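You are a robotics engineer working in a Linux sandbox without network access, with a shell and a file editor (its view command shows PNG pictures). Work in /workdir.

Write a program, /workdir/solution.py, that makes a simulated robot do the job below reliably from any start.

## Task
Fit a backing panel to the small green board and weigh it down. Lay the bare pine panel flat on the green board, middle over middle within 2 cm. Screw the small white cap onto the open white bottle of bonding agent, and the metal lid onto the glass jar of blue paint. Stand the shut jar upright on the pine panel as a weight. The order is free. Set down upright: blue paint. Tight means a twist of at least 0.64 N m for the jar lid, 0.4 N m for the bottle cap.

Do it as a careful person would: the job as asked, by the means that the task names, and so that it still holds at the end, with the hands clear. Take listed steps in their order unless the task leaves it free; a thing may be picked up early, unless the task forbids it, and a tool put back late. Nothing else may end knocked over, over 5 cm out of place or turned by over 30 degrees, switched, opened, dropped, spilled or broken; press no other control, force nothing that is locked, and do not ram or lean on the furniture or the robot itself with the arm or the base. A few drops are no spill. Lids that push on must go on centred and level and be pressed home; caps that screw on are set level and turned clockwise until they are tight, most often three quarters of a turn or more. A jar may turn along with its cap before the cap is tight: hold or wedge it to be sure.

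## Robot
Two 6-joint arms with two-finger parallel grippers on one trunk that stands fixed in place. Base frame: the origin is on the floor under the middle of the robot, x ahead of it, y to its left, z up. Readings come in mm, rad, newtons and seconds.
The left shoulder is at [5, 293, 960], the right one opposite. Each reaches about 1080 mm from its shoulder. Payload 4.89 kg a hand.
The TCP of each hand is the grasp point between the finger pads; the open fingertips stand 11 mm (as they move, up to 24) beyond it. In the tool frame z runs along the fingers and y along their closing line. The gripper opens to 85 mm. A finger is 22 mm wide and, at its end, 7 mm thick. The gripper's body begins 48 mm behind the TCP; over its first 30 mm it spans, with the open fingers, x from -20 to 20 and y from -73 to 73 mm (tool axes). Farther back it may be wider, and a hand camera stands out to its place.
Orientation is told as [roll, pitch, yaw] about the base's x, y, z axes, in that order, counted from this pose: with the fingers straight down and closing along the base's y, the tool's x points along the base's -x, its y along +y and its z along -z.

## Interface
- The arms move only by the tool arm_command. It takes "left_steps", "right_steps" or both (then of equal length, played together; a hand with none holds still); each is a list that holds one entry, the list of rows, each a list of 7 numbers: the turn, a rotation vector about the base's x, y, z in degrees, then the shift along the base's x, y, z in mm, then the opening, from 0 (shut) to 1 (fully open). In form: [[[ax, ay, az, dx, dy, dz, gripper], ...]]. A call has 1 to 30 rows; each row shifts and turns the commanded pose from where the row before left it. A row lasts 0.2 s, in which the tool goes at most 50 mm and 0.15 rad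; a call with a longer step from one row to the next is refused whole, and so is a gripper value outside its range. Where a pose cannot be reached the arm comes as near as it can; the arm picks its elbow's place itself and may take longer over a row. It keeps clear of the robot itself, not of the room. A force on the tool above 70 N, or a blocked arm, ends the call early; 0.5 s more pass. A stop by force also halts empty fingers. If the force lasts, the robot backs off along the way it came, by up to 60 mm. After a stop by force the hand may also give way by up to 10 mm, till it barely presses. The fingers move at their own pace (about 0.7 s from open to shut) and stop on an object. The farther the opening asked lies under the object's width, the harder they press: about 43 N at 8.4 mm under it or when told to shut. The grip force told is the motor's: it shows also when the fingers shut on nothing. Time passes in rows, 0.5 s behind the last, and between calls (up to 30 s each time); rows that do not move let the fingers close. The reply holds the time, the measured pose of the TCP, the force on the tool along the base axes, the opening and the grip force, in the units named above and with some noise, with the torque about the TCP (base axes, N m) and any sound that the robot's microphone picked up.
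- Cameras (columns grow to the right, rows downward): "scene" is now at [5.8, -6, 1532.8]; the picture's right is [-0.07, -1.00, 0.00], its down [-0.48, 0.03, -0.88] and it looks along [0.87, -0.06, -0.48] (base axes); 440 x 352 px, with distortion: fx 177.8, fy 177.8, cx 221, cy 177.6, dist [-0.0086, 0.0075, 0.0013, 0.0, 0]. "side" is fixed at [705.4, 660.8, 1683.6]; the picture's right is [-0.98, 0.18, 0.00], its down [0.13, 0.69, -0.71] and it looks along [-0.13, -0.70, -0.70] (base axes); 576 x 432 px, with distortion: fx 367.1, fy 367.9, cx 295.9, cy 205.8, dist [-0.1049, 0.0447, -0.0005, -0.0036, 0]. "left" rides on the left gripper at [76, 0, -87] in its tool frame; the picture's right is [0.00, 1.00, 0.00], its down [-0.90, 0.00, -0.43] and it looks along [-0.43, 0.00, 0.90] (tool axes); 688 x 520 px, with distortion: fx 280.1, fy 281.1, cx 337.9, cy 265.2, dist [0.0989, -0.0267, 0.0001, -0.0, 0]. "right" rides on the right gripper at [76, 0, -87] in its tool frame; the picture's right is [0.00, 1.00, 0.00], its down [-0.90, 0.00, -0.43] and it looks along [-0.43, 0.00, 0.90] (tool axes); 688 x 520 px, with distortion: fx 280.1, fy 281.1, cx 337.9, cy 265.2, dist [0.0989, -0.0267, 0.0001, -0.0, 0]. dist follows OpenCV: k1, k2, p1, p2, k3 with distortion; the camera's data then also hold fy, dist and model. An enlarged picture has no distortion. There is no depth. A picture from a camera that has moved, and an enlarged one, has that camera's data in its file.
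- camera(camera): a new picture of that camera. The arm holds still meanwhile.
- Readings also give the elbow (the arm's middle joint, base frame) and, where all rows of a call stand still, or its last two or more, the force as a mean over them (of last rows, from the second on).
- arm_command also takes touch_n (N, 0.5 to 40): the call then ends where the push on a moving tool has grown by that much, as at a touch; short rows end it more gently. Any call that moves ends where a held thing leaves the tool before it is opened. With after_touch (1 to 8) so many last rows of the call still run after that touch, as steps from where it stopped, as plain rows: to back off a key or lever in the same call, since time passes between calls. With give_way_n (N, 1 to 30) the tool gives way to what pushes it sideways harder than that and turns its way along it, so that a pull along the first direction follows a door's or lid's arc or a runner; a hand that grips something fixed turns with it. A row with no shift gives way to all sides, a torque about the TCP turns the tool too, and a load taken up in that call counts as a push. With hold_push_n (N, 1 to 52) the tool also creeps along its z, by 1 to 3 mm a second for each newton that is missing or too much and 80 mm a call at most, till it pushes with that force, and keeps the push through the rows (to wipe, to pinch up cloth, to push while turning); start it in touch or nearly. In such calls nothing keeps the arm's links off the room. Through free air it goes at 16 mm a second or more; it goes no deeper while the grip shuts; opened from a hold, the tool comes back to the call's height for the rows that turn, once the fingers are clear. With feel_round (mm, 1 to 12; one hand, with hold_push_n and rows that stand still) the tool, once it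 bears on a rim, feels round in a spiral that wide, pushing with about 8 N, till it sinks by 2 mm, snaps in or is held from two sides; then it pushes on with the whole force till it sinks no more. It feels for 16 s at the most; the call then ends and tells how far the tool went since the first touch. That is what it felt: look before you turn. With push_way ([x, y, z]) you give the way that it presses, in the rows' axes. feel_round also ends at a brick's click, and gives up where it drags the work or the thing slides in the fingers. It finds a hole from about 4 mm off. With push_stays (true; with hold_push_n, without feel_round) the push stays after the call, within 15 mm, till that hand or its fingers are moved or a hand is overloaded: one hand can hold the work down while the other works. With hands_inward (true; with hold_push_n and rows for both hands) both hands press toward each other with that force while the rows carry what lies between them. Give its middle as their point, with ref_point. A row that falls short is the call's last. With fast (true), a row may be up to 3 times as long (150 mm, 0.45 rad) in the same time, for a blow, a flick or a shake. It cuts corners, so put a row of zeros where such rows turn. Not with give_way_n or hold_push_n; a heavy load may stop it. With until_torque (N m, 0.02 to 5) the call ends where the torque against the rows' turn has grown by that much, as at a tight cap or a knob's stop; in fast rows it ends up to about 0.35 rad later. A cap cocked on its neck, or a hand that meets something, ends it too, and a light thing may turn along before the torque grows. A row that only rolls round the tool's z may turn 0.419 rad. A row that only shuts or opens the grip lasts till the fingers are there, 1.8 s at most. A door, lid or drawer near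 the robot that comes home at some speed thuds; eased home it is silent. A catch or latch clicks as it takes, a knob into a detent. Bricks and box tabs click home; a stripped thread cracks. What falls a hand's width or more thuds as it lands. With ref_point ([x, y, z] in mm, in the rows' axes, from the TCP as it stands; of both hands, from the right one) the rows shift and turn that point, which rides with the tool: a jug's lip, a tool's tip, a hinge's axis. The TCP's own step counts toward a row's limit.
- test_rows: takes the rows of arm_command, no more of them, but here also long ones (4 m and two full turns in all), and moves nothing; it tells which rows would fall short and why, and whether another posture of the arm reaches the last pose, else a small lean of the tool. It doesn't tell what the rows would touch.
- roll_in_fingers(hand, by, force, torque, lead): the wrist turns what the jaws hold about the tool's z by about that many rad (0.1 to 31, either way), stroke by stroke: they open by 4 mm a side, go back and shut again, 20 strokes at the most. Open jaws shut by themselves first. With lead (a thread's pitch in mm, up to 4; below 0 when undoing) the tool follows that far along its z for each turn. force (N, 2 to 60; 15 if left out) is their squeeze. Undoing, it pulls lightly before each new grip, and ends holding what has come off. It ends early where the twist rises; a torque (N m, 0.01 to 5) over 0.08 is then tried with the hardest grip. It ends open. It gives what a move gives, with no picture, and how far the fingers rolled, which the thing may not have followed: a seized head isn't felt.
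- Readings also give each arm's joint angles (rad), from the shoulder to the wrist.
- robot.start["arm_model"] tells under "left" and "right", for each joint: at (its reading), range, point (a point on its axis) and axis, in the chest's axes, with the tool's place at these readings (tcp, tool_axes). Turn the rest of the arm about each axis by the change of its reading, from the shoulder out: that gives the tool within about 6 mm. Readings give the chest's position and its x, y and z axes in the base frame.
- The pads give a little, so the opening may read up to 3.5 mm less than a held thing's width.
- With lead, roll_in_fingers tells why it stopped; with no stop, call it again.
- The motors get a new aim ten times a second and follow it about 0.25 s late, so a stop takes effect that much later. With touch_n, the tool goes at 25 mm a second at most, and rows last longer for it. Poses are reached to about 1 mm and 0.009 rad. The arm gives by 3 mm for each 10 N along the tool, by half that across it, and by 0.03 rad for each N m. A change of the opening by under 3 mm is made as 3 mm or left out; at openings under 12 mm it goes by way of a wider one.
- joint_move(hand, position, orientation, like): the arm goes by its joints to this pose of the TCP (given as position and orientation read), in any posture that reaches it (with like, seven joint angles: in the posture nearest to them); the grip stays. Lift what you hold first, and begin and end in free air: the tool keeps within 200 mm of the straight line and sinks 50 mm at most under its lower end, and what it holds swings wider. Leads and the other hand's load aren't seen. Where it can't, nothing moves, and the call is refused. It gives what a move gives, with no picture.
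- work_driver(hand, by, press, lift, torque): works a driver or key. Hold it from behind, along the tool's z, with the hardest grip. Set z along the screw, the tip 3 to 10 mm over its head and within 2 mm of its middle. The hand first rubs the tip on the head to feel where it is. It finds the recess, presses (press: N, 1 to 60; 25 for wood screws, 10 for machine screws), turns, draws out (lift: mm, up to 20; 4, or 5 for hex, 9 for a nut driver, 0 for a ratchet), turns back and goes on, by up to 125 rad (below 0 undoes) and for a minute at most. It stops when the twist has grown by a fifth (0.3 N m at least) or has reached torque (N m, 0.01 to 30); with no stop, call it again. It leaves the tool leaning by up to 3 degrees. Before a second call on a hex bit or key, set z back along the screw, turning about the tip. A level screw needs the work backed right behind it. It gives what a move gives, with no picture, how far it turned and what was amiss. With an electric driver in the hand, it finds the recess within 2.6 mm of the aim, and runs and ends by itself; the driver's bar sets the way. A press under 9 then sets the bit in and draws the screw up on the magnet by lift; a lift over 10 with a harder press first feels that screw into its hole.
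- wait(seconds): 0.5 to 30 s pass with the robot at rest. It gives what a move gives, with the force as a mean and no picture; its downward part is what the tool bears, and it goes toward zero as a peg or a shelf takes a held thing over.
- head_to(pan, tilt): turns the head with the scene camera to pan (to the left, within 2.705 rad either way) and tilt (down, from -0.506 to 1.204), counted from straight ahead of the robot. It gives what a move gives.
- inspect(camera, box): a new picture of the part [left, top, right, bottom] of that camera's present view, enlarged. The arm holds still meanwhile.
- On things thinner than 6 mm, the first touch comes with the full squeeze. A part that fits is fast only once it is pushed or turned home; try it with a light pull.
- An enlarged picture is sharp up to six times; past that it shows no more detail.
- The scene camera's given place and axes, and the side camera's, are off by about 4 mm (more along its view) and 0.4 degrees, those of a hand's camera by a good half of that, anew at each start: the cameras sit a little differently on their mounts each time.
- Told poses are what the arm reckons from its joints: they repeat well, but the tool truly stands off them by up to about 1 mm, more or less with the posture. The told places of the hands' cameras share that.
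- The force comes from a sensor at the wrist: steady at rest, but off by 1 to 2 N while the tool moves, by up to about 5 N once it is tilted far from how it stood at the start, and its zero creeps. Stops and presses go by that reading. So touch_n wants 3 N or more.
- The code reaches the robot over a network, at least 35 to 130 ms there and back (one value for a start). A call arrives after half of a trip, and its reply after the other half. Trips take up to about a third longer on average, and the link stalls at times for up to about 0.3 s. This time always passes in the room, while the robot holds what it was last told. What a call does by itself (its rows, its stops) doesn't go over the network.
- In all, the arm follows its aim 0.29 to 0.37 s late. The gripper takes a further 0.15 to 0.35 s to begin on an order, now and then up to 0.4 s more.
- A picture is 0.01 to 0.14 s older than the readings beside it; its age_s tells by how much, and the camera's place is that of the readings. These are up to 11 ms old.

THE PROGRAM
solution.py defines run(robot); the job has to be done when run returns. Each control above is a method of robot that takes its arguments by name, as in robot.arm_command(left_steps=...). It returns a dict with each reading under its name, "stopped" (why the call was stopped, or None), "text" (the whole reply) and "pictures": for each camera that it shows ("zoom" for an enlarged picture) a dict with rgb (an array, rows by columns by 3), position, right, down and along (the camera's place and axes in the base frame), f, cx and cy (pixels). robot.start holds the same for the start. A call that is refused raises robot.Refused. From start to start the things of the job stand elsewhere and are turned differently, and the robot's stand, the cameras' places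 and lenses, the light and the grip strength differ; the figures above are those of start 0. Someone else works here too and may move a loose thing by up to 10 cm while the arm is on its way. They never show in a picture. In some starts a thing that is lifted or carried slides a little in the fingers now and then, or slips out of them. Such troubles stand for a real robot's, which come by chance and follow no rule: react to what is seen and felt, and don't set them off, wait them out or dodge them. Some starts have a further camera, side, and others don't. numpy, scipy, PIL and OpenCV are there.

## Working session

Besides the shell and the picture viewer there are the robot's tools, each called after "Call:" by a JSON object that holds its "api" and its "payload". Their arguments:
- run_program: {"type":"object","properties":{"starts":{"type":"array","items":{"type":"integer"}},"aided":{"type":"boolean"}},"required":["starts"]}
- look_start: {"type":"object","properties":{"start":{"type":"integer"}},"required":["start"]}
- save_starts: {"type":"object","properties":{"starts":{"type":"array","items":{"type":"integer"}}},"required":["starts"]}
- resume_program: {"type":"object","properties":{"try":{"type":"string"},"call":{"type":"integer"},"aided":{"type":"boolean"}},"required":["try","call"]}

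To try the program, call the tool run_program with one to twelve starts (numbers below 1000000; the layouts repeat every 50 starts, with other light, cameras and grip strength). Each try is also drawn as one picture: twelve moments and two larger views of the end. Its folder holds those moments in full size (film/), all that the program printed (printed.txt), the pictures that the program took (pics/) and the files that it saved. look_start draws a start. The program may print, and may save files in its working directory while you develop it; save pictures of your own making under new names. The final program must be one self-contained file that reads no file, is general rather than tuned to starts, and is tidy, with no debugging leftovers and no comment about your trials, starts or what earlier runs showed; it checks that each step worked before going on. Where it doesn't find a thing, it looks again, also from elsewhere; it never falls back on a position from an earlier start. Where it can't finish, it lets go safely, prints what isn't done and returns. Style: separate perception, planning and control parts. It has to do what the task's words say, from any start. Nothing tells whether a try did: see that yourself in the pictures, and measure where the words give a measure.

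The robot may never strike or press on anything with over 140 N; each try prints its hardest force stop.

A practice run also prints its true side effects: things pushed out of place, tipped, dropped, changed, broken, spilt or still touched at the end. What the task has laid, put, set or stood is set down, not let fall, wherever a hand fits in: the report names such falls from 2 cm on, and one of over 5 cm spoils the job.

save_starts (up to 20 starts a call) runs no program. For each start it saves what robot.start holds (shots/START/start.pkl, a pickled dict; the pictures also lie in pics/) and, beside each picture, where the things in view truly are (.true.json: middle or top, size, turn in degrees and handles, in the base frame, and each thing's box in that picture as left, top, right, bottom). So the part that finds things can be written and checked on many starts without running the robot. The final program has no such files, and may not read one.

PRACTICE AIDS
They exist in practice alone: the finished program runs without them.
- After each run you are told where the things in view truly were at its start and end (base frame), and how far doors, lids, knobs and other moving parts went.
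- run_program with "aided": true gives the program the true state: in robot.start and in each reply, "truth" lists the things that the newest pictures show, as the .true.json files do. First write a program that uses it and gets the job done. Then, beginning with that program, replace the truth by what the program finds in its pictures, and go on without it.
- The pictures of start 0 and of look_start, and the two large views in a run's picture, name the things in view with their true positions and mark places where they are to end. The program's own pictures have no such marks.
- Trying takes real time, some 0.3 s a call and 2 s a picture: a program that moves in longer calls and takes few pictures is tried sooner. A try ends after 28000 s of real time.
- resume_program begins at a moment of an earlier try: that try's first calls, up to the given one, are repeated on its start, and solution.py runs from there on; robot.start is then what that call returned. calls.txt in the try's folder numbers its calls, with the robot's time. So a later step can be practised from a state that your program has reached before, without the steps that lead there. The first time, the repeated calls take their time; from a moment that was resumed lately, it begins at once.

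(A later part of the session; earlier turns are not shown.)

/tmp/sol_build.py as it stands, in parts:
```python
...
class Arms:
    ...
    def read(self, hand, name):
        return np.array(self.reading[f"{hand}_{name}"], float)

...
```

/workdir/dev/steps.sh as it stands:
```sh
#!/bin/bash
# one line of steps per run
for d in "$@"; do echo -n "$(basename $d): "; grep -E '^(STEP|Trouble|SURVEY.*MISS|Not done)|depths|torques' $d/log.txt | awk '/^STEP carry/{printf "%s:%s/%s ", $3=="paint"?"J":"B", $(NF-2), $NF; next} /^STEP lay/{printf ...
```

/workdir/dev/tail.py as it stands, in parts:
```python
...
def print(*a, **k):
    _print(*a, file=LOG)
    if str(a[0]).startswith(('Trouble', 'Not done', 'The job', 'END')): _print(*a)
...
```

View /workdir/runs/027_start78/film.png

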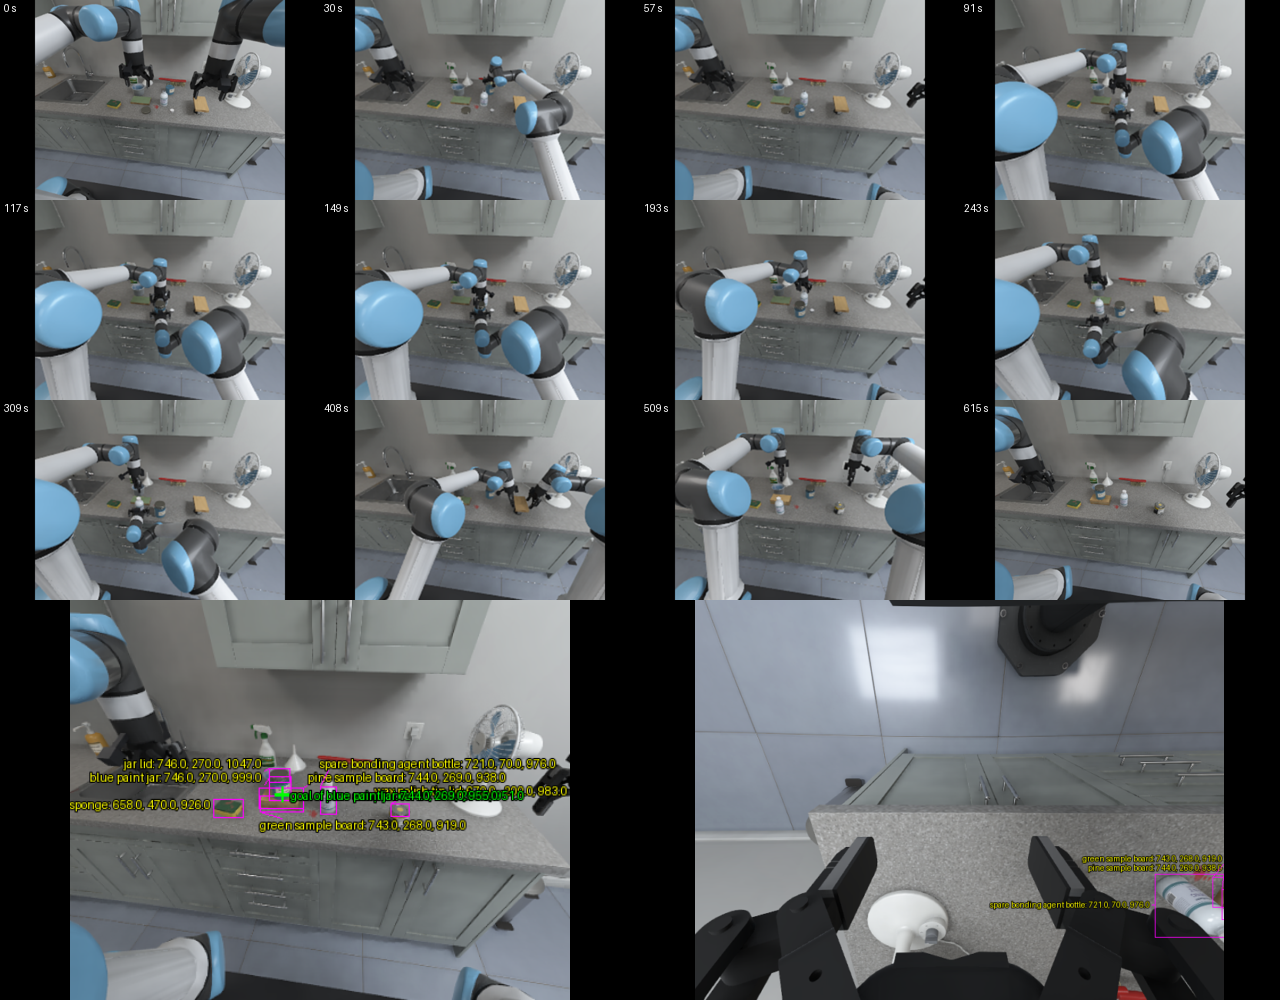

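Call:
{"api": "run_program", "payload": {"starts": [126,176,226,276,124,174,159,209,101,201,128,75], "aided": true}}

```text
start 126: the program ran to its end; ended at 508 s after 234 calls; force stops 0; side effects: none; picture: runs/028_start126/film.png
truly, at the start (base frame, mm): pine sample board middle [670.0, -200.0, 994.0], turned 180.0 degrees; green sample board middle [684.0, 309.0, 919.0], turned 168.0 degrees; spare bonding agent bottle middle [860.0, 115.0, 976.0], turned 76.0 degrees; blue paint jar middle [746.0, 55.0, 961.0], turned -177.0 degrees; jar lid middle [630.0, 200.0, 917.0], turned 180.0 degrees
truly, at the end (base frame, mm): pine sample board middle [686.0, 308.0, 938.0], turned 168.0 degrees; green sample board middle [684.0, 309.0, 919.0], turned 168.0 degrees; spare bonding agent bottle middle [860.0, 113.0, 976.0], turned 76.0 degrees; blue paint jar middle [685.0, 308.0, 999.0], turned -174.0 degrees; jar lid middle [685.0, 308.0, 1047.0], turned -74.0 degrees; sponge middle [658.0, 470.0, 926.0]; wax polish tin lid middle [670.0, -200.0, 983.0], turned 180.0 degrees
truly, parts that move: desk fan vanes turns from 0 (shut) to 180 (open) degrees: 0 at the start, 0 to 0 on the way, 0 at the end; desk fan speed dial turns from 0 (shut) to 120 (open) degrees: 0 at the start, 0 to 0 on the way, 0 at the end; top right counter drawer slides from 0 (shut) to 475 (open) mm: 0 at the start, 0 to 0 on the way, 0 at the end; cleaner spray bottle trigger turns from 0 (shut) to 20 (open) degrees: -0 at the start, -0 to -0 on the way, -0 at the end; second right counter drawer slides from 0 (shut) to 475 (open) mm: 0 at the start, 0 to 0 on the way, 0 at the end; left counter cupboard door turns from 0 (shut) to 94 (open) degrees: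 0 at the start, 0 to 0 on the way, 0 at the end
The job is done.
END t 508.4 cpu 49

start 176: the program ran to its end; ended at 579 s after 252 calls; force stops 0; side effects: none; picture: runs/028_start176/film.png
truly, at the start (base frame, mm): pine sample board middle [670.0, -200.0, 994.0], turned 180.0 degrees; green sample board middle [684.0, 309.0, 919.0], turned 168.0 degrees; spare bonding agent bottle middle [860.0, 115.0, 976.0], turned 76.0 degrees; blue paint jar middle [746.0, 55.0, 961.0], turned -177.0 degrees; wax polish tin middle [670.0, -200.0, 945.0], turned 180.0 degrees; bottle cap middle [650.0, 0.0, 918.0], turned -180.0 degrees
truly, at the end (base frame, mm): pine sample board middle [620.0, 294.0, 938.0], turned 169.0 degrees; green sample board middle [620.0, 294.0, 919.0], turned 169.0 degrees; spare bonding agent bottle middle [862.0, 115.0, 976.0], turned 77.0 degrees; blue paint jar middle [621.0, 294.0, 999.0], turned -178.0 degrees; jar lid middle [621.0, 294.0, 1047.0], turned -81.0 degrees; sponge middle [658.0, 470.0, 926.0]; wax polish tin lid middle [670.0, -200.0, 983.0], turned -180.0 degrees
truly, parts that move: desk fan vanes turns from 0 (shut) to 180 (open) degrees: 0 at the start, 0 to 0 on the way, 0 at the end; desk fan speed dial turns from 0 (shut) to 120 (open) degrees: 0 at the start, 0 to 0 on the way, 0 at the end; top right counter drawer slides from 0 (shut) to 475 (open) mm: 0 at the start, 0 to 0 on the way, 0 at the end; cleaner spray bottle trigger turns from 0 (shut) to 20 (open) degrees: -0 at the start, -0 to -0 on the way, -0 at the end; second right counter drawer slides from 0 (shut) to 475 (open) mm: 0 at the start, 0 to 0 on the way, 0 at the end; left counter cupboard door turns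 from 0 (shut) to 94 (open) degrees: 0 at the start, 0 to 0 on the way, 0 at the end
Trouble: the bottle is not between the fingers
The job is done.
END t 579.3 cpu 53

start 226: the program ran to its end; ended at 524 s after 243 calls; force stops 0; side effects: none; picture: runs/028_start226/film.png
truly, at the start (base frame, mm): pine sample board middle [670.0, -200.0, 994.0], turned 180.0 degrees; green sample board middle [684.0, 309.0, 919.0], turned 168.0 degrees; spare bonding agent bottle middle [860.0, 115.0, 976.0], turned 76.0 degrees; blue paint jar middle [746.0, 55.0, 961.0], turned -177.0 degrees
truly, at the end (base frame, mm): pine sample board middle [685.0, 309.0, 938.0], turned 168.0 degrees; green sample board middle [684.0, 309.0, 919.0], turned 168.0 degrees; spare bonding agent bottle middle [858.0, 114.0, 976.0], turned 75.0 degrees; blue paint jar middle [686.0, 309.0, 999.0], turned 175.0 degrees; jar lid middle [686.0, 309.0, 1047.0], turned -85.0 degrees; sponge middle [658.0, 470.0, 926.0]; wax polish tin lid middle [670.0, -200.0, 983.0], turned 180.0 degrees
truly, parts that move: desk fan vanes turns from 0 (shut) to 180 (open) degrees: 0 at the start, 0 to 0 on the way, 0 at the end; desk fan speed dial turns from 0 (shut) to 120 (open) degrees: 0 at the start, 0 to 0 on the way, 0 at the end; top right counter drawer slides from 0 (shut) to 475 (open) mm: 0 at the start, 0 to 0 on the way, 0 at the end; cleaner spray bottle trigger turns from 0 (shut) to 20 (open) degrees: -0 at the start, -0 to -0 on the way, -0 at the end; second right counter drawer slides from 0 (shut) to 475 (open) mm: 0 at the start, 0 to 0 on the way, 0 at the end; left counter cupboard door turns from 0 (shut) to 94 (open) degrees: 0 at the start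, 0 to 0 on the way, 0 at the end
The job is done.
END t 524.0 cpu 50

start 276: the program ran to its end; ended at 646 s after 299 calls; force stops 1, the hardest at 70 N; side effects: none; picture: runs/028_start276/film.png
truly, at the start (base frame, mm): pine sample board middle [670.0, -200.0, 994.0], turned 180.0 degrees; green sample board middle [684.0, 309.0, 919.0], turned 168.0 degrees; spare bonding agent bottle middle [860.0, 115.0, 976.0], turned 76.0 degrees; blue paint jar middle [746.0, 55.0, 961.0], turned -177.0 degrees
truly, at the end (base frame, mm): pine sample board middle [622.0, 324.0, 938.0], turned 168.0 degrees; green sample board middle [621.0, 322.0, 919.0], turned 168.0 degrees; spare bonding agent bottle middle [860.0, 115.0, 976.0], turned 76.0 degrees; blue paint jar middle [622.0, 323.0, 999.0], turned -176.0 degrees; jar lid middle [622.0, 323.0, 1047.0], turned -93.0 degrees; sponge middle [658.0, 470.0, 926.0]; wax polish tin lid middle [670.0, -200.0, 983.0], turned -180.0 degrees
truly, parts that move: desk fan vanes turns from 0 (shut) to 180 (open) degrees: 0 at the start, 0 to 0 on the way, 0 at the end; desk fan speed dial turns from 0 (shut) to 120 (open) degrees: 0 at the start, 0 to 0 on the way, 0 at the end; top right counter drawer slides from 0 (shut) to 475 (open) mm: 0 at the start, 0 to 0 on the way, 0 at the end; cleaner spray bottle trigger turns from 0 (shut) to 20 (open) degrees: -0 at the start, -0 to -0 on the way, -0 at the end; second right counter drawer slides from 0 (shut) to 475 (open) mm: 0 at the start, 0 to 0 on the way, 0 at the end; left counter cupboard door turns from 0 (shut) to 94 (open) degrees: 0 at the start, 0 to 0 on the way, 0 at the end
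Trouble: the bottle is not between the fingers
Trouble: the bottle is not between the fingers
Trouble: the bottle is not between the fingers
The job is done.
END t 645.6 cpu 65

start 124: the program ran to its end; ended at 493 s after 238 calls; force stops 0; side effects: none; picture: runs/028_start124/film.png
truly, at the start (base frame, mm): pine sample board middle [670.0, -150.0, 994.0], turned 180.0 degrees; green sample board middle [610.0, 399.0, 919.0], turned 179.0 degrees; spare bonding agent bottle middle [771.0, -279.0, 976.0], turned -68.0 degrees; blue paint jar middle [955.0, 73.0, 961.0], turned 64.0 degrees
truly, at the end (base frame, mm): pine sample board middle [612.0, 400.0, 938.0], turned 179.0 degrees; green sample board middle [610.0, 399.0, 919.0], turned 179.0 degrees; spare bonding agent bottle middle [772.0, -281.0, 976.0], turned -75.0 degrees; blue paint jar middle [612.0, 400.0, 999.0], turned 58.0 degrees; jar lid middle [612.0, 400.0, 1047.0], turned -80.0 degrees; sponge middle [658.0, 524.0, 926.0]; bottle cap middle [772.0, -281.0, 1040.0], turned 98.0 degrees
truly, parts that move: desk fan vanes turns from 0 (shut) to 180 (open) degrees: 0 at the start, 0 to 0 on the way, 0 at the end; desk fan speed dial turns from 0 (shut) to 120 (open) degrees: 0 at the start, 0 to 0 on the way, 0 at the end; top right counter drawer slides from 0 (shut) to 475 (open) mm: 0 at the start, 0 to 0 on the way, 0 at the end; cleaner spray bottle trigger turns from 0 (shut) to 20 (open) degrees: -0 at the start, -0 to -0 on the way, -0 at the end; second right counter drawer slides from 0 (shut) to 475 (open) mm: 0 at the start, 0 to 0 on the way, 0 at the end; left counter cupboard door turns from 0 (shut) to 94 (open) degrees: 0 at the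 start, 0 to 0 on the way, 0 at the end
The job is done.
END t 493.0 cpu 47

start 174: the program ran to its end; ended at 504 s after 235 calls; force stops 0; side effects: none; picture: runs/028_start174/film.png
truly, at the start (base frame, mm): pine sample board middle [670.0, -150.0, 994.0], turned 180.0 degrees; green sample board middle [610.0, 399.0, 919.0], turned 179.0 degrees; spare bonding agent bottle middle [771.0, -279.0, 976.0], turned -68.0 degrees; blue paint jar middle [955.0, 73.0, 961.0], turned 64.0 degrees; wax polish tin middle [670.0, -150.0, 945.0], turned 180.0 degrees; desk fan vanes middle [858.0, -464.0, 1175.0], turned to 0.0 degrees (shut 0.0, open 180.0); jar lid middle [630.0, 250.0, 917.0], turned 180.0 degrees; bottle cap middle [650.0, 50.0, 918.0], turned 180.0 degrees
truly, at the end (base frame, mm): pine sample board middle [611.0, 400.0, 938.0], turned 179.0 degrees; green sample board middle [610.0, 399.0, 919.0], turned 179.0 degrees; spare bonding agent bottle middle [772.0, -280.0, 976.0], turned -68.0 degrees; blue paint jar middle [612.0, 399.0, 999.0], turned 62.0 degrees; jar lid middle [612.0, 399.0, 1047.0], turned -83.0 degrees; sponge middle [658.0, 523.0, 926.0]; bottle cap middle [772.0, -280.0, 1040.0], turned 101.0 degrees
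truly, parts that move: desk fan vanes turns from 0 (shut) to 180 (open) degrees: 0 at the start, 0 to 0 on the way, 0 at the end; desk fan speed dial turns from 0 (shut) to 120 (open) degrees: 0 at the start, 0 to 0 on the way, 0 at the end; top right counter drawer slides from 0 (shut) to 475 (open) mm: 0 at the start, 0 to 0 on the way, 0 at the end; cleaner spray bottle trigger turns from 0 (shut) to 20 (open) degrees: -0 at the start, -0 to -0 on the way, -0 at the end; second right counter drawer slides from 0 (shut) to 475 (open) mm: 0 at the start, 0 to 0 on the way, 0 at the end; left counter cupboard door turns from 0 (shut) to 94 (open) degrees: 0 at the start, 0 to 0 on the way, 0 at the end
The job is done.
END t 503.5 cpu 46

start 159: the program ran to its end; ended at 552 s after 234 calls; force stops 0; side effects: none; picture: runs/028_start159/film.png
truly, at the start (base frame, mm): pine sample board middle [670.0, -250.0, 994.0], turned 180.0 degrees; green sample board middle [697.0, 280.0, 919.0], turned 10.0 degrees; spare bonding agent bottle middle [932.0, -70.0, 976.0], turned -57.0 degrees; blue paint jar middle [908.0, 51.0, 961.0], turned 130.0 degrees; jar lid middle [630.0, 150.0, 917.0], turned 180.0 degrees
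truly, at the end (base frame, mm): pine sample board middle [697.0, 279.0, 938.0], turned -170.0 degrees; green sample board middle [697.0, 280.0, 919.0], turned 10.0 degrees; spare bonding agent bottle middle [935.0, -71.0, 976.0], turned -57.0 degrees; blue paint jar middle [697.0, 278.0, 999.0], turned 129.0 degrees; jar lid middle [697.0, 278.0, 1047.0], turned -83.0 degrees; sponge middle [658.0, 420.0, 926.0]; wax polish tin lid middle [670.0, -250.0, 983.0], turned 180.0 degrees; wax polish tin middle [670.0, -250.0, 945.0], turned 180.0 degrees
truly, parts that move: desk fan vanes turns from 0 (shut) to 180 (open) degrees: 0 at the start, 0 to 0 on the way, 0 at the end; desk fan speed dial turns from 0 (shut) to 120 (open) degrees: 0 at the start, 0 to 0 on the way, 0 at the end; cleaner spray bottle trigger turns from 0 (shut) to 20 (open) degrees: -0 at the start, -0 to -0 on the way, -0 at the end; top right counter drawer slides from 0 (shut) to 475 (open) mm: 0 at the start, 0 to 0 on the way, 0 at the end; second right counter drawer slides from 0 (shut) to 475 (open) mm: 0 at the start, 0 to 0 on the way, 0 at the end; left counter cupboard door turns from 0 (shut) to 94 (open) degrees: 0 at the start, 0 to 0 on the way, 0 at the end
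The job is done.
END t 552.3 cpu 51

start 209: the program ran to its end; ended at 535 s after 234 calls; force stops 0; side effects: none; picture: runs/028_start209/film.png
truly, at the start (base frame, mm): pine sample board middle [670.0, -250.0, 994.0], turned 180.0 degrees; green sample board middle [697.0, 280.0, 919.0], turned 10.0 degrees; spare bonding agent bottle middle [932.0, -70.0, 976.0], turned -57.0 degrees; blue paint jar middle [908.0, 51.0, 961.0], turned 130.0 degrees; jar lid middle [630.0, 150.0, 917.0], turned -180.0 degrees
truly, at the end (base frame, mm): pine sample board middle [698.0, 279.0, 938.0], turned -170.0 degrees; green sample board middle [697.0, 280.0, 919.0], turned 10.0 degrees; spare bonding agent bottle middle [933.0, -69.0, 976.0], turned -56.0 degrees; blue paint jar middle [699.0, 279.0, 999.0], turned 131.0 degrees; jar lid middle [699.0, 279.0, 1047.0], turned -84.0 degrees; sponge middle [658.0, 420.0, 926.0]; wax polish tin lid middle [670.0, -250.0, 983.0], turned 180.0 degrees; wax polish tin middle [670.0, -250.0, 945.0], turned 180.0 degrees
truly, parts that move: desk fan vanes turns from 0 (shut) to 180 (open) degrees: 0 at the start, 0 to 0 on the way, 0 at the end; desk fan speed dial turns from 0 (shut) to 120 (open) degrees: 0 at the start, 0 to 0 on the way, 0 at the end; cleaner spray bottle trigger turns from 0 (shut) to 20 (open) degrees: -0 at the start, -0 to -0 on the way, -0 at the end; top right counter drawer slides from 0 (shut) to 475 (open) mm: 0 at the start, 0 to 0 on the way, 0 at the end; second right counter drawer slides from 0 (shut) to 475 (open) mm: 0 at the start, 0 to 0 on the way, 0 at the end; left counter cupboard door turns from 0 (shut) to 94 (open) degrees: 0 at the start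, 0 to 0 on the way, 0 at the end
The job is done.
END t 535.0 cpu 48

start 101: the program ran to its end; ended at 622 s after 293 calls; force stops 0; side effects: none; picture: runs/028_start101/film.png
truly, at the start (base frame, mm): pine sample board middle [670.0, -200.0, 994.0], turned 180.0 degrees; green sample board middle [685.0, 314.0, 919.0], turned 175.0 degrees; spare bonding agent bottle middle [813.0, -233.0, 976.0], turned -32.0 degrees; blue paint jar middle [799.0, 75.0, 961.0], turned -32.0 degrees; wax polish tin middle [670.0, -200.0, 945.0], turned 180.0 degrees; bottle cap middle [650.0, 0.0, 918.0], turned 180.0 degrees; jar lid middle [630.0, 200.0, 917.0], turned 180.0 degrees; desk fan vanes middle [858.0, -514.0, 1175.0], turned to 0.0 degrees (shut 0.0, open 180.0)
truly, at the end (base frame, mm): pine sample board middle [687.0, 314.0, 938.0], turned 175.0 degrees; green sample board middle [685.0, 314.0, 919.0], turned 175.0 degrees; spare bonding agent bottle middle [813.0, -233.0, 976.0], turned -64.0 degrees; blue paint jar middle [689.0, 316.0, 999.0], turned -34.0 degrees; jar lid middle [689.0, 316.0, 1047.0], turned -74.0 degrees; sponge middle [658.0, 470.0, 926.0]; wax polish tin lid middle [670.0, -200.0, 983.0], turned 180.0 degrees
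truly, parts that move: desk fan vanes turns from 0 (shut) to 180 (open) degrees: 0 at the start, 0 to 0 on the way, 0 at the end; desk fan speed dial turns from 0 (shut) to 120 (open) degrees: 0 at the start, 0 to 0 on the way, 0 at the end; top right counter drawer slides from 0 (shut) to 475 (open) mm: 0 at the start, 0 to 0 on the way, 0 at the end; cleaner spray bottle trigger turns from 0 (shut) to 20 (open) degrees: -0 at the start, -0 to -0 on the way, -0 at the end; second right counter drawer slides from 0 (shut) to 475 (open) mm: 0 at the start, 0 to 0 on the way, 0 at the end; left counter cupboard door turns from 0 (shut) to 94 (open) degrees: 0 at the start, 0 to 0 on the way, 0 at the end
Trouble: stopped in row 14 (left hand): the held thing left the tool; the commanded pose is now the measured one
Trouble: stopped in row 18 (right hand): the held thing left the tool; the commanded pose is now the measured one
The job is done.
END t 621.5 cpu 62

start 201: the program ran to its end; ended at 714 s after 323 calls; force stops 0; side effects: none; picture: runs/028_start201/film.png
truly, at the start (base frame, mm): pine sample board middle [670.0, -200.0, 994.0], turned 180.0 degrees; green sample board middle [685.0, 314.0, 919.0], turned 175.0 degrees; spare bonding agent bottle middle [813.0, -233.0, 976.0], turned -32.0 degrees; blue paint jar middle [799.0, 75.0, 961.0], turned -32.0 degrees; wax polish tin middle [670.0, -200.0, 945.0], turned 180.0 degrees; jar lid middle [630.0, 200.0, 917.0], turned 180.0 degrees
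truly, at the end (base frame, mm): pine sample board middle [686.0, 313.0, 938.0], turned 175.0 degrees; green sample board middle [685.0, 314.0, 919.0], turned 175.0 degrees; spare bonding agent bottle middle [814.0, -235.0, 976.0], turned -34.0 degrees; blue paint jar middle [688.0, 313.0, 999.0], turned -36.0 degrees; jar lid middle [688.0, 313.0, 1047.0], turned 179.0 degrees; sponge middle [658.0, 470.0, 926.0]; wax polish tin lid middle [670.0, -200.0, 983.0], turned 180.0 degrees
truly, parts that move: desk fan vanes turns from 0 (shut) to 180 (open) degrees: 0 at the start, 0 to 0 on the way, 0 at the end; desk fan speed dial turns from 0 (shut) to 120 (open) degrees: 0 at the start, 0 to 0 on the way, 0 at the end; top right counter drawer slides from 0 (shut) to 475 (open) mm: 0 at the start, 0 to 0 on the way, 0 at the end; cleaner spray bottle trigger turns from 0 (shut) to 20 (open) degrees: -0 at the start, -0 to -0 on the way, -0 at the end; second right counter drawer slides from 0 (shut) to 475 (open) mm: 0 at the start, 0 to 0 on the way, 0 at the end; left counter cupboard door turns from 0 (shut) to 94 (open) degrees: 0 at the start, 0 to 0 on the way, 0 at the end
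Trouble: the jar lid does not sit on the neck
Trouble: the jar lid has jammed before it was down
The job is done.
END t 714.0 cpu 62

start 128: the program ran to its end; ended at 661 s after 322 calls; force stops 0; side effects: none; picture: runs/028_start128/film.png
truly, at the start (base frame, mm): pine sample board middle [670.0, -200.0, 994.0], turned 180.0 degrees; green sample board middle [743.0, 268.0, 919.0], turned -91.0 degrees; spare bonding agent bottle middle [725.0, 71.0, 976.0], turned -102.0 degrees; blue paint jar middle [900.0, 34.0, 961.0], turned -31.0 degrees; jar lid middle [630.0, 200.0, 917.0], turned 180.0 degrees
truly, at the end (base frame, mm): pine sample board middle [645.0, 30.0, 919.0], turned 136.0 degrees; green sample board middle [746.0, 182.0, 919.0], turned -90.0 degrees; spare bonding agent bottle middle [609.0, 240.0, 976.0], turned -102.0 degrees; blue paint jar middle [837.0, 61.0, 961.0], turned -35.0 degrees; bottle cap middle [609.0, 240.0, 1040.0], turned 102.0 degrees; sponge middle [658.0, 470.0, 926.0]; wax polish tin lid middle [670.0, -200.0, 983.0], turned 180.0 degrees
truly, parts that move: desk fan vanes turns from 0 (shut) to 180 (open) degrees: 0 at the start, 0 to 0 on the way, 0 at the end; desk fan speed dial turns from 0 (shut) to 120 (open) degrees: 0 at the start, 0 to 0 on the way, 0 at the end; top right counter drawer slides from 0 (shut) to 475 (open) mm: 0 at the start, 0 to 0 on the way, 0 at the end; cleaner spray bottle trigger turns from 0 (shut) to 20 (open) degrees: -0 at the start, -0 to -0 on the way, -0 at the end; second right counter drawer slides from 0 (shut) to 475 (open) mm: 0 at the start, 0 to 0 on the way, 0 at the end; left counter cupboard door turns from 0 (shut) to 94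 (open) degrees: 0 at the start, 0 to 0 on the way, 0 at the end
Trouble: the green board has been moved
Trouble: no clear way for the right hand
Trouble: no clear way for the right hand
Trouble: no clear way for the right hand
Trouble: no way to put the bottle back
Trouble: no way to put the bottle back
Trouble: no way to put the bottle back
Trouble: no way to put the bottle back
Not done: lay the panel on the green board; stand the jar on the panel; put the bottle back
END t 661.4 cpu 87

start 75: the program ran to its end; ended at 554 s after 251 calls; force stops 0; side effects: none; picture: runs/028_start75/film.png
truly, at the start (base frame, mm): pine sample board middle [670.0, -250.0, 994.0], turned 180.0 degrees; green sample board middle [652.0, 278.0, 919.0], turned -16.0 degrees; spare bonding agent bottle middle [911.0, -252.0, 976.0], turned 22.0 degrees; blue paint jar middle [894.0, 64.0, 961.0], turned 71.0 degrees; jar lid middle [630.0, 150.0, 917.0], turned -180.0 degrees; bottle cap middle [650.0, -50.0, 918.0], turned -180.0 degrees
truly, at the end (base frame, mm): pine sample board middle [653.0, 280.0, 938.0], turned 164.0 degrees; green sample board middle [652.0, 278.0, 919.0], turned -16.0 degrees; spare bonding agent bottle middle [912.0, -253.0, 976.0], turned 20.0 degrees; blue paint jar middle [653.0, 280.0, 999.0], turned 82.0 degrees; jar lid middle [653.0, 280.0, 1047.0], turned -74.0 degrees; sponge middle [658.0, 420.0, 926.0]; wax polish tin lid middle [670.0, -250.0, 983.0], turned 180.0 degrees; wax polish tin middle [670.0, -250.0, 945.0], turned 180.0 degrees
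truly, parts that move: desk fan vanes turns from 0 (shut) to 180 (open) degrees: 0 at the start, 0 to 0 on the way, 0 at the end; desk fan speed dial turns from 0 (shut) to 120 (open) degrees: 0 at the start, 0 to 0 on the way, 0 at the end; cleaner spray bottle trigger turns from 0 (shut) to 20 (open) degrees: -0 at the start, -0 to -0 on the way, -0 at the end; top right counter drawer slides from 0 (shut) to 475 (open) mm: 0 at the start, 0 to 0 on the way, 0 at the end; second right counter drawer slides from 0 (shut) to 475 (open) mm: 0 at the start, 0 to 0 on the way, 0 at the end; left counter cupboard door turns from 0 (shut) to 94 (open) degrees: 0 at the start, 0 to 0 on the way, 0 at the end
Trouble: stopped in row 10 (left hand): the held thing left the tool; the commanded pose is now the measured one
The job is done.
END t 554.4 cpu 57
```

```bash
cd /workdir; dev/steps.sh runs/028*; grep -c leant runs/028*/log.txt | grep -v ':0'; for r in 176 276; do echo == $r; grep -B9 -A1 'not between' runs/028_start$r/log.txt | cut -c1-210 | head -42; done
```

```text
028_start101: lay J:left/15 shut <<Trouble: stopped in row 14 (left hand): the held thing left the tool; >> shut (9.5>12.9 0.93) J:left/0 B:right/30 shut (6.7>11.7 0.57) B:right/15 <<Trouble: stopped in row 18 (right hand): the held thing left the tool;>> B:right/15  feel=1
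028_start124: lay J:left/45 shut (9.5>13.2 0.93) J:left/0 B:right/15 shut (6.8>11.6 0.56) B:right/15  feel=0
028_start126: lay J:left/15 shut (8.1>10.8 0.9) J:left/0 B:left/30 shut (5.6>10.5 0.58) B:left/30  feel=0
028_start128: J:left/30 shut (12.3>15.0 0.92) B:left/15 shut (7.7>12.3 0.56) J:right/30 lay lay <<Trouble: the green board has been moved>> lay <<Trouble: no clear way for the right hand>> lay <<Trouble: no clear way for the right hand>> lay <<Trouble: no clear way for the right hand>> <<Trouble: no way to put the bottle back>> <<Trouble: no way to put the bottle back>> <<Trouble: no way to put the bottle back>> <<Trouble: no way to put the bottle back>> <<Not done: lay the panel on the green board; stand the jar on the panel>>  feel=2
028_start159: lay J:left/30 shut (10.5>13.2 0.91) J:left/0 B:right/45 shut (7.9>12.9 0.56) B:left/30  feel=0
028_start174: lay J:left/30 shut (9.3>12.3 0.96) J:left/0 B:right/15 shut (6.9>11.9 0.57) B:right/15  feel=0
028_start176: lay J:left/15 shut (10.7>13.7 0.93) J:left/0 B:left/30 shut (6.4>11.0 0.58) B:right/30 <<Trouble: the bottle is not between the fingers>> B:right/30  feel=2
028_start201: lay J:left/15 shut <<Trouble: the jar lid does not sit on the neck>> shut (6.8>6.7 <<Trouble: the jar lid has jammed before it was down>> B:right/30 shut (7.7>12.3 0.58) shut (10.9>17.4 0.91) J:left/0 B:right/15  feel=3
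028_start209: lay J:left/30 shut (10.5>13.4 0.93) J:left/0 B:right/45 shut (8.5>13.0 0.59) B:right/30  feel=1
028_start226: lay J:left/15 shut (9.6>12.9 0.9) J:left/0 B:left/30 shut (7.6>12.7 0.56) B:right/30  feel=1
028_start276: lay J:left/15 shut (9.3>12.7 0.93) J:left/0 B:left/30 shut (6.0>10.8 0.58) B:right/30 <<Trouble: the bottle is not between the fingers>> B:right/30 <<Trouble: the bottle is not between the fingers>> B:right/30 <<Trouble: the bottle is not between the fingers>> B:left/30  feel=1
028_start75: lay J:left/30 <<Trouble: stopped in row 10 (left hand): the held thing left the tool; >> J:right/30 shut (9.3>12.0 0.92) J:left/0 B:right/45 shut (7.1>11.7 0.57) B:right/30  feel=0
== 176
  track bottle moved [-17.06  -0.48   0.  ] support 0.29 err [211.94 135.52  -0.22]
  track bottle moved [-11.23 -12.19   0.  ] support 0.23 err [19.77 57.81 -0.22]
  track bottle moved [-4.97 -9.09  0.  ] support 0.15 err [335.03 258.91  -0.22]
   #210 t492 r2 [585.1, 130.6, 1070.3] F[-1.8, -0.1, -0.8] M-0.12 op85.2 g0.1 q-0.43   
   #211 t496 r15 [601.7, 161.0, 1009.9] F[-1.8, -0.4, -0.3] M-0.08 op85.2 g0.1 q-0.41 {'touch_n': 8}  
   #212 t497 r1 [601.6, 161.0, 1010.1] F[-2.3, 0.1, 0.2] M-0.12 op57.3 g7.9 q-0.41   
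   #213 t499 r1 [601.6, 161.0, 1010.1] F[-1.6, -0.7, -0.4] M-0.09 op61.2 g0.0 q-0.41   
   #214 t501 r1 [601.6, 161.0, 1010.1] F[-1.7, -0.5, -0.2] M-0.11 op85.2 g0.1 q-0.41   
   #215 t503 r8 [584.3, 130.8, 1071.4] F[-1.5, -0.4, -1.1] M-0.1 op85.2 g0.0 q-0.43   
Trouble: the bottle is not between the fingers
   #216 t508 r22 [399.9, -429.6, 1229.4] F[0.1, 0.5, 0.1] M-0.01 op85.2 g0.0 q-0.44   
== 276
  track bottle moved [-10.89 -16.33   0.  ] support 0.09 err [-135.89  228.67   -0.54]
  track bottle moved [ 2.16 11.44  0.  ] support 0.22 err [222.16 139.44  -0.54]
  track bottle moved [ 13. -14.   0.] support 0.21 err [221.   141.    -0.54]
   #221 t485 r2 [572.0, 129.8, 1069.8] F[0.5, -0.6, 3.3] M0.04 op85.3 g0.0 q0.13   ['stops so far: 1, the hardest at 70 N']
   #222 t489 r15 [601.2, 148.0, 1010.1] F[0.7, -0.5, 2.8] M0.05 op85.3 g0.0 q0.11 {'touch_n': 8}  ['stops so far: 1, the hardest at 70 N']
   #223 t490 r1 [601.2, 148.0, 1010.1] F[0.5, -0.7, 2.8] M0.03 op56.8 g7.1 q0.11   ['stops so far: 1, the hardest at 70 N']
   #224 t492 r1 [601.2, 148.0, 1010.2] F[0.5, -0.2, 2.8] M0.02 op60.9 g0.0 q0.11   ['stops so far: 1, the hardest at 70 N']
   #225 t493 r1 [601.2, 148.0, 1010.1] F[0.3, -0.6, 2.8] M0.05 op85.3 g0.0 q0.11   ['stops so far: 1, the hardest at 70 N']
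   #226 t496 r8 [570.7, 130.1, 1070.6] F[0.1, -1.0, 2.7] M0.03 op85.3 g0.0 q0.12   ['stops so far: 1, the hardest at 70 N']
Trouble: the bottle is not between the fingers
   #227 t501 r22 [399.8, -429.4, 1229.9] F[0.1, 0.5, -0.1] M0.0 op85.3 g0.0 q-0.43   ['stops so far: 1, the hardest at 70 N']
--
  track bottle moved [-10.48 -11.24   0.  ] support 0.09 err [-135.48  233.76   -0.54]
  track bottle moved [0.98 8.73 0.  ] support 0.21 err [220.98 139.73  -0.54]
  track bottle moved [ 12.37 -13.93   0.  ] support 0.21 err [220.37 141.07  -0.54]
   #240 t524 r2 [571.8, 129.9, 1070.7] F[0.4, -0.6, 3.3] M0.05 op85.3 g0.0 q0.13   ['stops so far: 1, the hardest at 70 N']
   #241 t528 r16 [601.7, 147.5, 1009.0] F[0.2, -0.9, 3.0] M0.05 op85.3 g0.1 q0.11 {'touch_n': 8}  ['stops so far: 1, the hardest at 70 N']
   #242 t530 r1 [601.7, 147.5, 1009.2] F[-0.3, -0.5, 3.3] M0.03 op56.8 g7.1 q0.11   ['stops so far: 1, the hardest at 70 N']
   #243 t531 r1 [601.7, 147.5, 1009.2] F[-0.1, -0.7, 3.0] M0.03 op60.9 g0.1 q0.11   ['stops so far: 1, the hardest at 70 N']
   #244 t533 r1 [601.6, 147.5, 1009.2] F[0.2, -0.7, 2.9] M0.04 op85.3 g0.1 q0.11   ['stops so far: 1, the hardest at 70 N']
   #245 t535 r9 [570.9, 130.5, 1069.9] F[0.6, -1.2, 2.1] M0.08 op85.3 g0.1 q0.12   ['stops so far: 1, the hardest at 70 N']
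Trouble: the bottle is not between the fingers
   #246 t540 r22 [399.4, -430.0, 1229.3] F[0.5, 0.6, 0.7] M0.01 op85.3 g0.0 q-0.43   ['stops so far: 1, the hardest at 70 N']
--
  track bottle moved [-10.59 -14.98   0.  ] support 0.11 err [-135.59  230.02   -0.54]
  track bottle moved [0.24 9.11 0.  ] support 0.20 err [223.24 140.11  -0.54]
  track bottle moved [ 2.81 -2.14  0.  ] support 0.13 err [210.81 155.86  -0.54]
   #259 t564 r2 [571.6, 130.2, 1070.2] F[0.0, -1.1, 2.7] M0.06 op85.3 g0.1 q0.12   ['stops so far: 1, the hardest at 70 N']
   #260 t568 r15 [602.1, 146.7, 1009.9] F[0.4, -0.6, 2.9] M0.03 op85.3 g0.1 q0.11 {'touch_n': 8}  ['stops so far: 1, the hardest at 70 N']
   #261 t570 r1 [602.1, 146.9, 1010.1] F[0.2, -0.5, 3.6] M0.04 op56.8 g7.1 q0.11   ['stops so far: 1, the hardest at 70 N']
   #262 t571 r1 [602.5, 146.9, 1010.1] F[0.5, -0.9, 2.7] M0.06 op60.9 g0.0 q0.11   ['stops so far: 1, the hardest at 70 N']
   #263 t572 r1 [602.5, 146.9, 1010.1] F[0.4, -1.2, 2.6] M0.08 op85.3 g0.1 q0.11   ['stops so far: 1, the hardest at 70 N']
   #264 t575 r8 [572.5, 129.1, 1070.9] F[0.5, -0.7, 2.6] M0.02 op85.3 g0.0 q0.12   ['stops so far: 1, the hardest at 70 N']
Trouble: the bottle is not between the fingers
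   #265 t580 r22 [400.4, -429.7, 1230.2] F[0.9, 0.2, 0.2] M0.0 op85.3 g0.1 q-0.43   ['stops so far: 1, the hardest at 70 N']
```

```bash
cd /workdir; grep -n -m1 -B14 -A8 'hardest at' runs/028_start276/log.txt | grep -v 'support 0.[0-3]' | cut -c1-330; python - <<'EOF'
import re,glob,collections
d=collections.defaultdict(list)
for f in sorted(glob.glob('runs/02[78]*/log.txt')):
    L=open(f).read().split('\n'); prev=None
    for l in L:
        m=re.match(r'\s+#\d+ t\d+ [lr]1 .*? op([\d.]+) g([\d.]+)',l)
        if m and prev is not None and prev<1 and float(m[2])>3:
            op=float(m[1]); k=min((24.4,30,59,68.6,74,82),key=lambda w:abs(w-op-.8))
            d[k].append((op,float(m[2])))
        m=re.match(r'\s+#\d+ t\d+ [lr]\d+ .*? op([\d.]+) g([\d.]+)',l)
        if m: prev=float(m[2])
for k,v in sorted(d.items()): print(k,sorted(v,key=lambda x:x[1])[:22])
EOF
```

```text
101-  track jar lid moved [0.44 0.14 0.  ] support 0.72 err [ 0.29  0.97 -0.54]
102-  track jar lid moved [-2.71 -2.07  0.  ] support 0.72 err [ 0.29  0.93 -0.54]
103-   #89 t182 l2 [630.0, 200.7, 997.7] F[0.0, -0.5, -0.2] M-0.01 op85.3 g0.1 q1.19   
104-   #90 t186 l16 [630.2, 200.7, 927.1] F[0.0, -0.2, 0.2] M0.02 op85.3 g0.0 q1.19 {'touch_n': 8}  
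105-   #91 t188 l1 [630.3, 200.7, 927.3] F[-0.1, -0.1, 0.0] M0.05 op74.1 g17.0 q1.19   
106-   #92 t194 l30 [636.1, -63.3, 1049.2] F[0.1, -0.2, -0.2] M0.01 op74.1 g17.5 q1.56   
107-      truth: jar lid [630.0, 200.0, 918.0] -> [636.0, -64.0, 1039.0] tilt 0
108-   #93 t196 l6 [606.4, -90.7, 1064.7] F[0.1, -0.2, -0.1] M0.0 op74.1 g16.5 q1.61   
109-      truth: jar lid [636.0, -64.0, 1039.0] -> [606.0, -91.0, 1055.0] tilt 0
110-  track jar lid moved [-0.02  0.23 -0.01] support 0.67 err [ 0.42  1.17 -0.18]
111-  track paint jar moved [0.65 0.75 0.  ] support 0.70 err [ 1.39  0.39 -0.54]
112-   #95 t198 l4 [607.6, -89.8, 1035.5] F[-0.3, -0.2, 0.4] M0.01 op74.1 g17.4 q1.61   
113-      truth: jar lid [606.0, -91.0, 1055.0] -> [607.0, -91.0, 1026.0] tilt 0
114-   #96 t201 l16 [607.8, -89.7, 1030.4] F[-0.1, -0.2, 0.5] M0.0 op74.1 g17.3 q1.61 {'touch_n': 4} stopped in row 8 (left hand): the force on the tool changed by as much as was asked; the commanded pose now lies on the row's line, as far along as th 
115:   #97 t204 l3 [607.0, -89.4, 1021.0] F[1.5, 0.5, -4.1] M0.01 op73.4 g16.8 q1.61 {'hold_push_n': 8, 'feel_round': 4} stopped in row 3 (right hand): the force on the tool passed its limit at 70 N (the readings are from after the stop); the commanded pose is now the me ['the left tool went since the first touch: [-0.6, 0.5, -9
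116-   #98 t210 l23 [607.0, -89.4, 1017.9] F[-0.8, -1.3, 4.8] M0.07 op73.4 g16.9 q-2.61 {'hold_push_n': 6, 'until_torque': 0.2}  ['stops so far: 1, the hardest at 70 N']
117-   #99 t212 l1 [607.1, -89.5, 1017.9] F[-0.1, -0.2, 0.2] M-0.01 op84.7 g0.0 q-2.61   ['stops so far: 1, the hardest at 70 N']
118-   #100 t216 l18 [606.7, -89.4, 1014.5] F[0.0, -0.3, 0.0] M0.01 op84.7 g0.0 q2.75   ['stops so far: 1, the hardest at 70 N']
119-   #101 t218 l1 [606.8, -89.4, 1014.8] F[-0.4, -0.3, 0.3] M0.01 op73.4 g18.7 q2.75   ['stops so far: 1, the hardest at 70 N']
120-   #102 t219 l30 [606.9, -89.1, 1014.5] F[-0.1, 1.5, 0.4] M-0.44 op73.4 g19.1 q2.38 {'hold_push_n': 6, 'until_torque': 0.2} stopped in row 3 (left hand): the torque grew by the amount asked; the commanded pose is now the measured one ['stops so far: 1, the hardest at 70 N']
121-  depths 9.3 -> 12.7
122-   #103 t221 l1 [606.8, -89.2, 1014.6] F[-0.5, 0.2, 0.8] M-0.31 op73.4 g28.5 q2.39   ['stops so far: 1, the hardest at 70 N']
123-   #104 t222 l4 [606.9, -89.5, 1014.6] F[0.0, -1.2, 0.0] M0.34 op73.4 g28.5 q2.35   ['stops so far: 1, the hardest at 70 N']
24.4 [(24.8, 16.8), (25.5, 17.0), (25.5, 17.5), (25.6, 18.5), (25.5, 20.5), (25.5, 21.7), (25.3, 23.4), (25.6, 25.1), (25.5, 25.2), (25.1, 25.9), (25.2, 26.0), (25.1, 26.1), (25.2, 26.9), (24.8, 30.3), (25.5, 30.9), (25.2, 31.6), (25.5, 40.6)]
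30 [(29.9, 16.5), (29.7, 16.6), (29.7, 17.2), (29.9, 17.2), (29.7, 17.2), (29.7, 17.3), (30.0, 17.4), (29.7, 17.4), (29.6, 17.6), (29.9, 17.6), (29.6, 17.7), (29.7, 17.7), (29.9, 17.7), (30.0, 17.8), (29.9, 18.2), (29.9, 18.7), (29.6, 18.9), (29.7, 18.9), (29.7, 19.0), (29.6, 19.1), (30.0, 19.2), (30.0, 20.0)]
59 [(56.8, 7.1), (56.8, 7.1), (56.8, 7.1), (57.3, 7.9), (56.4, 10.8), (58.5, 11.0), (58.1, 11.4), (58.4, 11.7), (57.2, 11.8), (57.7, 11.9), (58.3, 12.7), (57.2, 13.1), (57.6, 13.3), (58.1, 13.8), (57.1, 14.1), (58.4, 14.5), (57.5, 14.7), (58.1, 14.9), (57.3, 17.8), (58.0, 18.4), (56.4, 28.5), (56.1, 28.7)]
68.6 [(67.3, 16.4), (67.6, 16.5), (67.7, 17.1), (67.5, 17.1), (67.7, 17.4), (66.7, 17.6), (66.4, 17.6), (66.0, 17.9), (67.6, 17.9), (67.5, 18.3), (67.6, 18.8), (66.5, 18.9), (67.6, 19.0), (67.5, 19.6), (66.0, 19.6), (66.4, 19.8), (66.0, 20.1), (67.5, 21.6)]
74 [(73.7, 16.2), (73.5, 16.6), (72.8, 16.9), (73.6, 16.9), (72.9, 16.9), (73.1, 16.9), (74.1, 17.0), (72.9, 17.1), (73.2, 17.1), (73.3, 17.2), (72.8, 17.2), (73.6, 17.3), (72.9, 17.4), (73.8, 17.4), (73.1, 17.5), (73.1, 17.5), (74.1, 17.6), (72.4, 17.8), (73.7, 17.8), (73.5, 18.0), (74.9, 18.1), (73.1, 18.1)]
82 [(81.3, 28.6), (81.3, 29.0), (80.7, 29.8), (79.2, 31.1), (81.2, 31.9), (80.1, 33.0), (81.2, 33.5), (81.2, 34.5), (79.1, 36.1), (81.2, 36.4), (78.8, 36.5), (80.2, 37.6), (78.9, 38.0), (78.9, 38.7), (81.2, 39.8), (80.7, 41.5), (79.6, 41.9), (81.3, 43.0), (81.2, 43.1)]
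```

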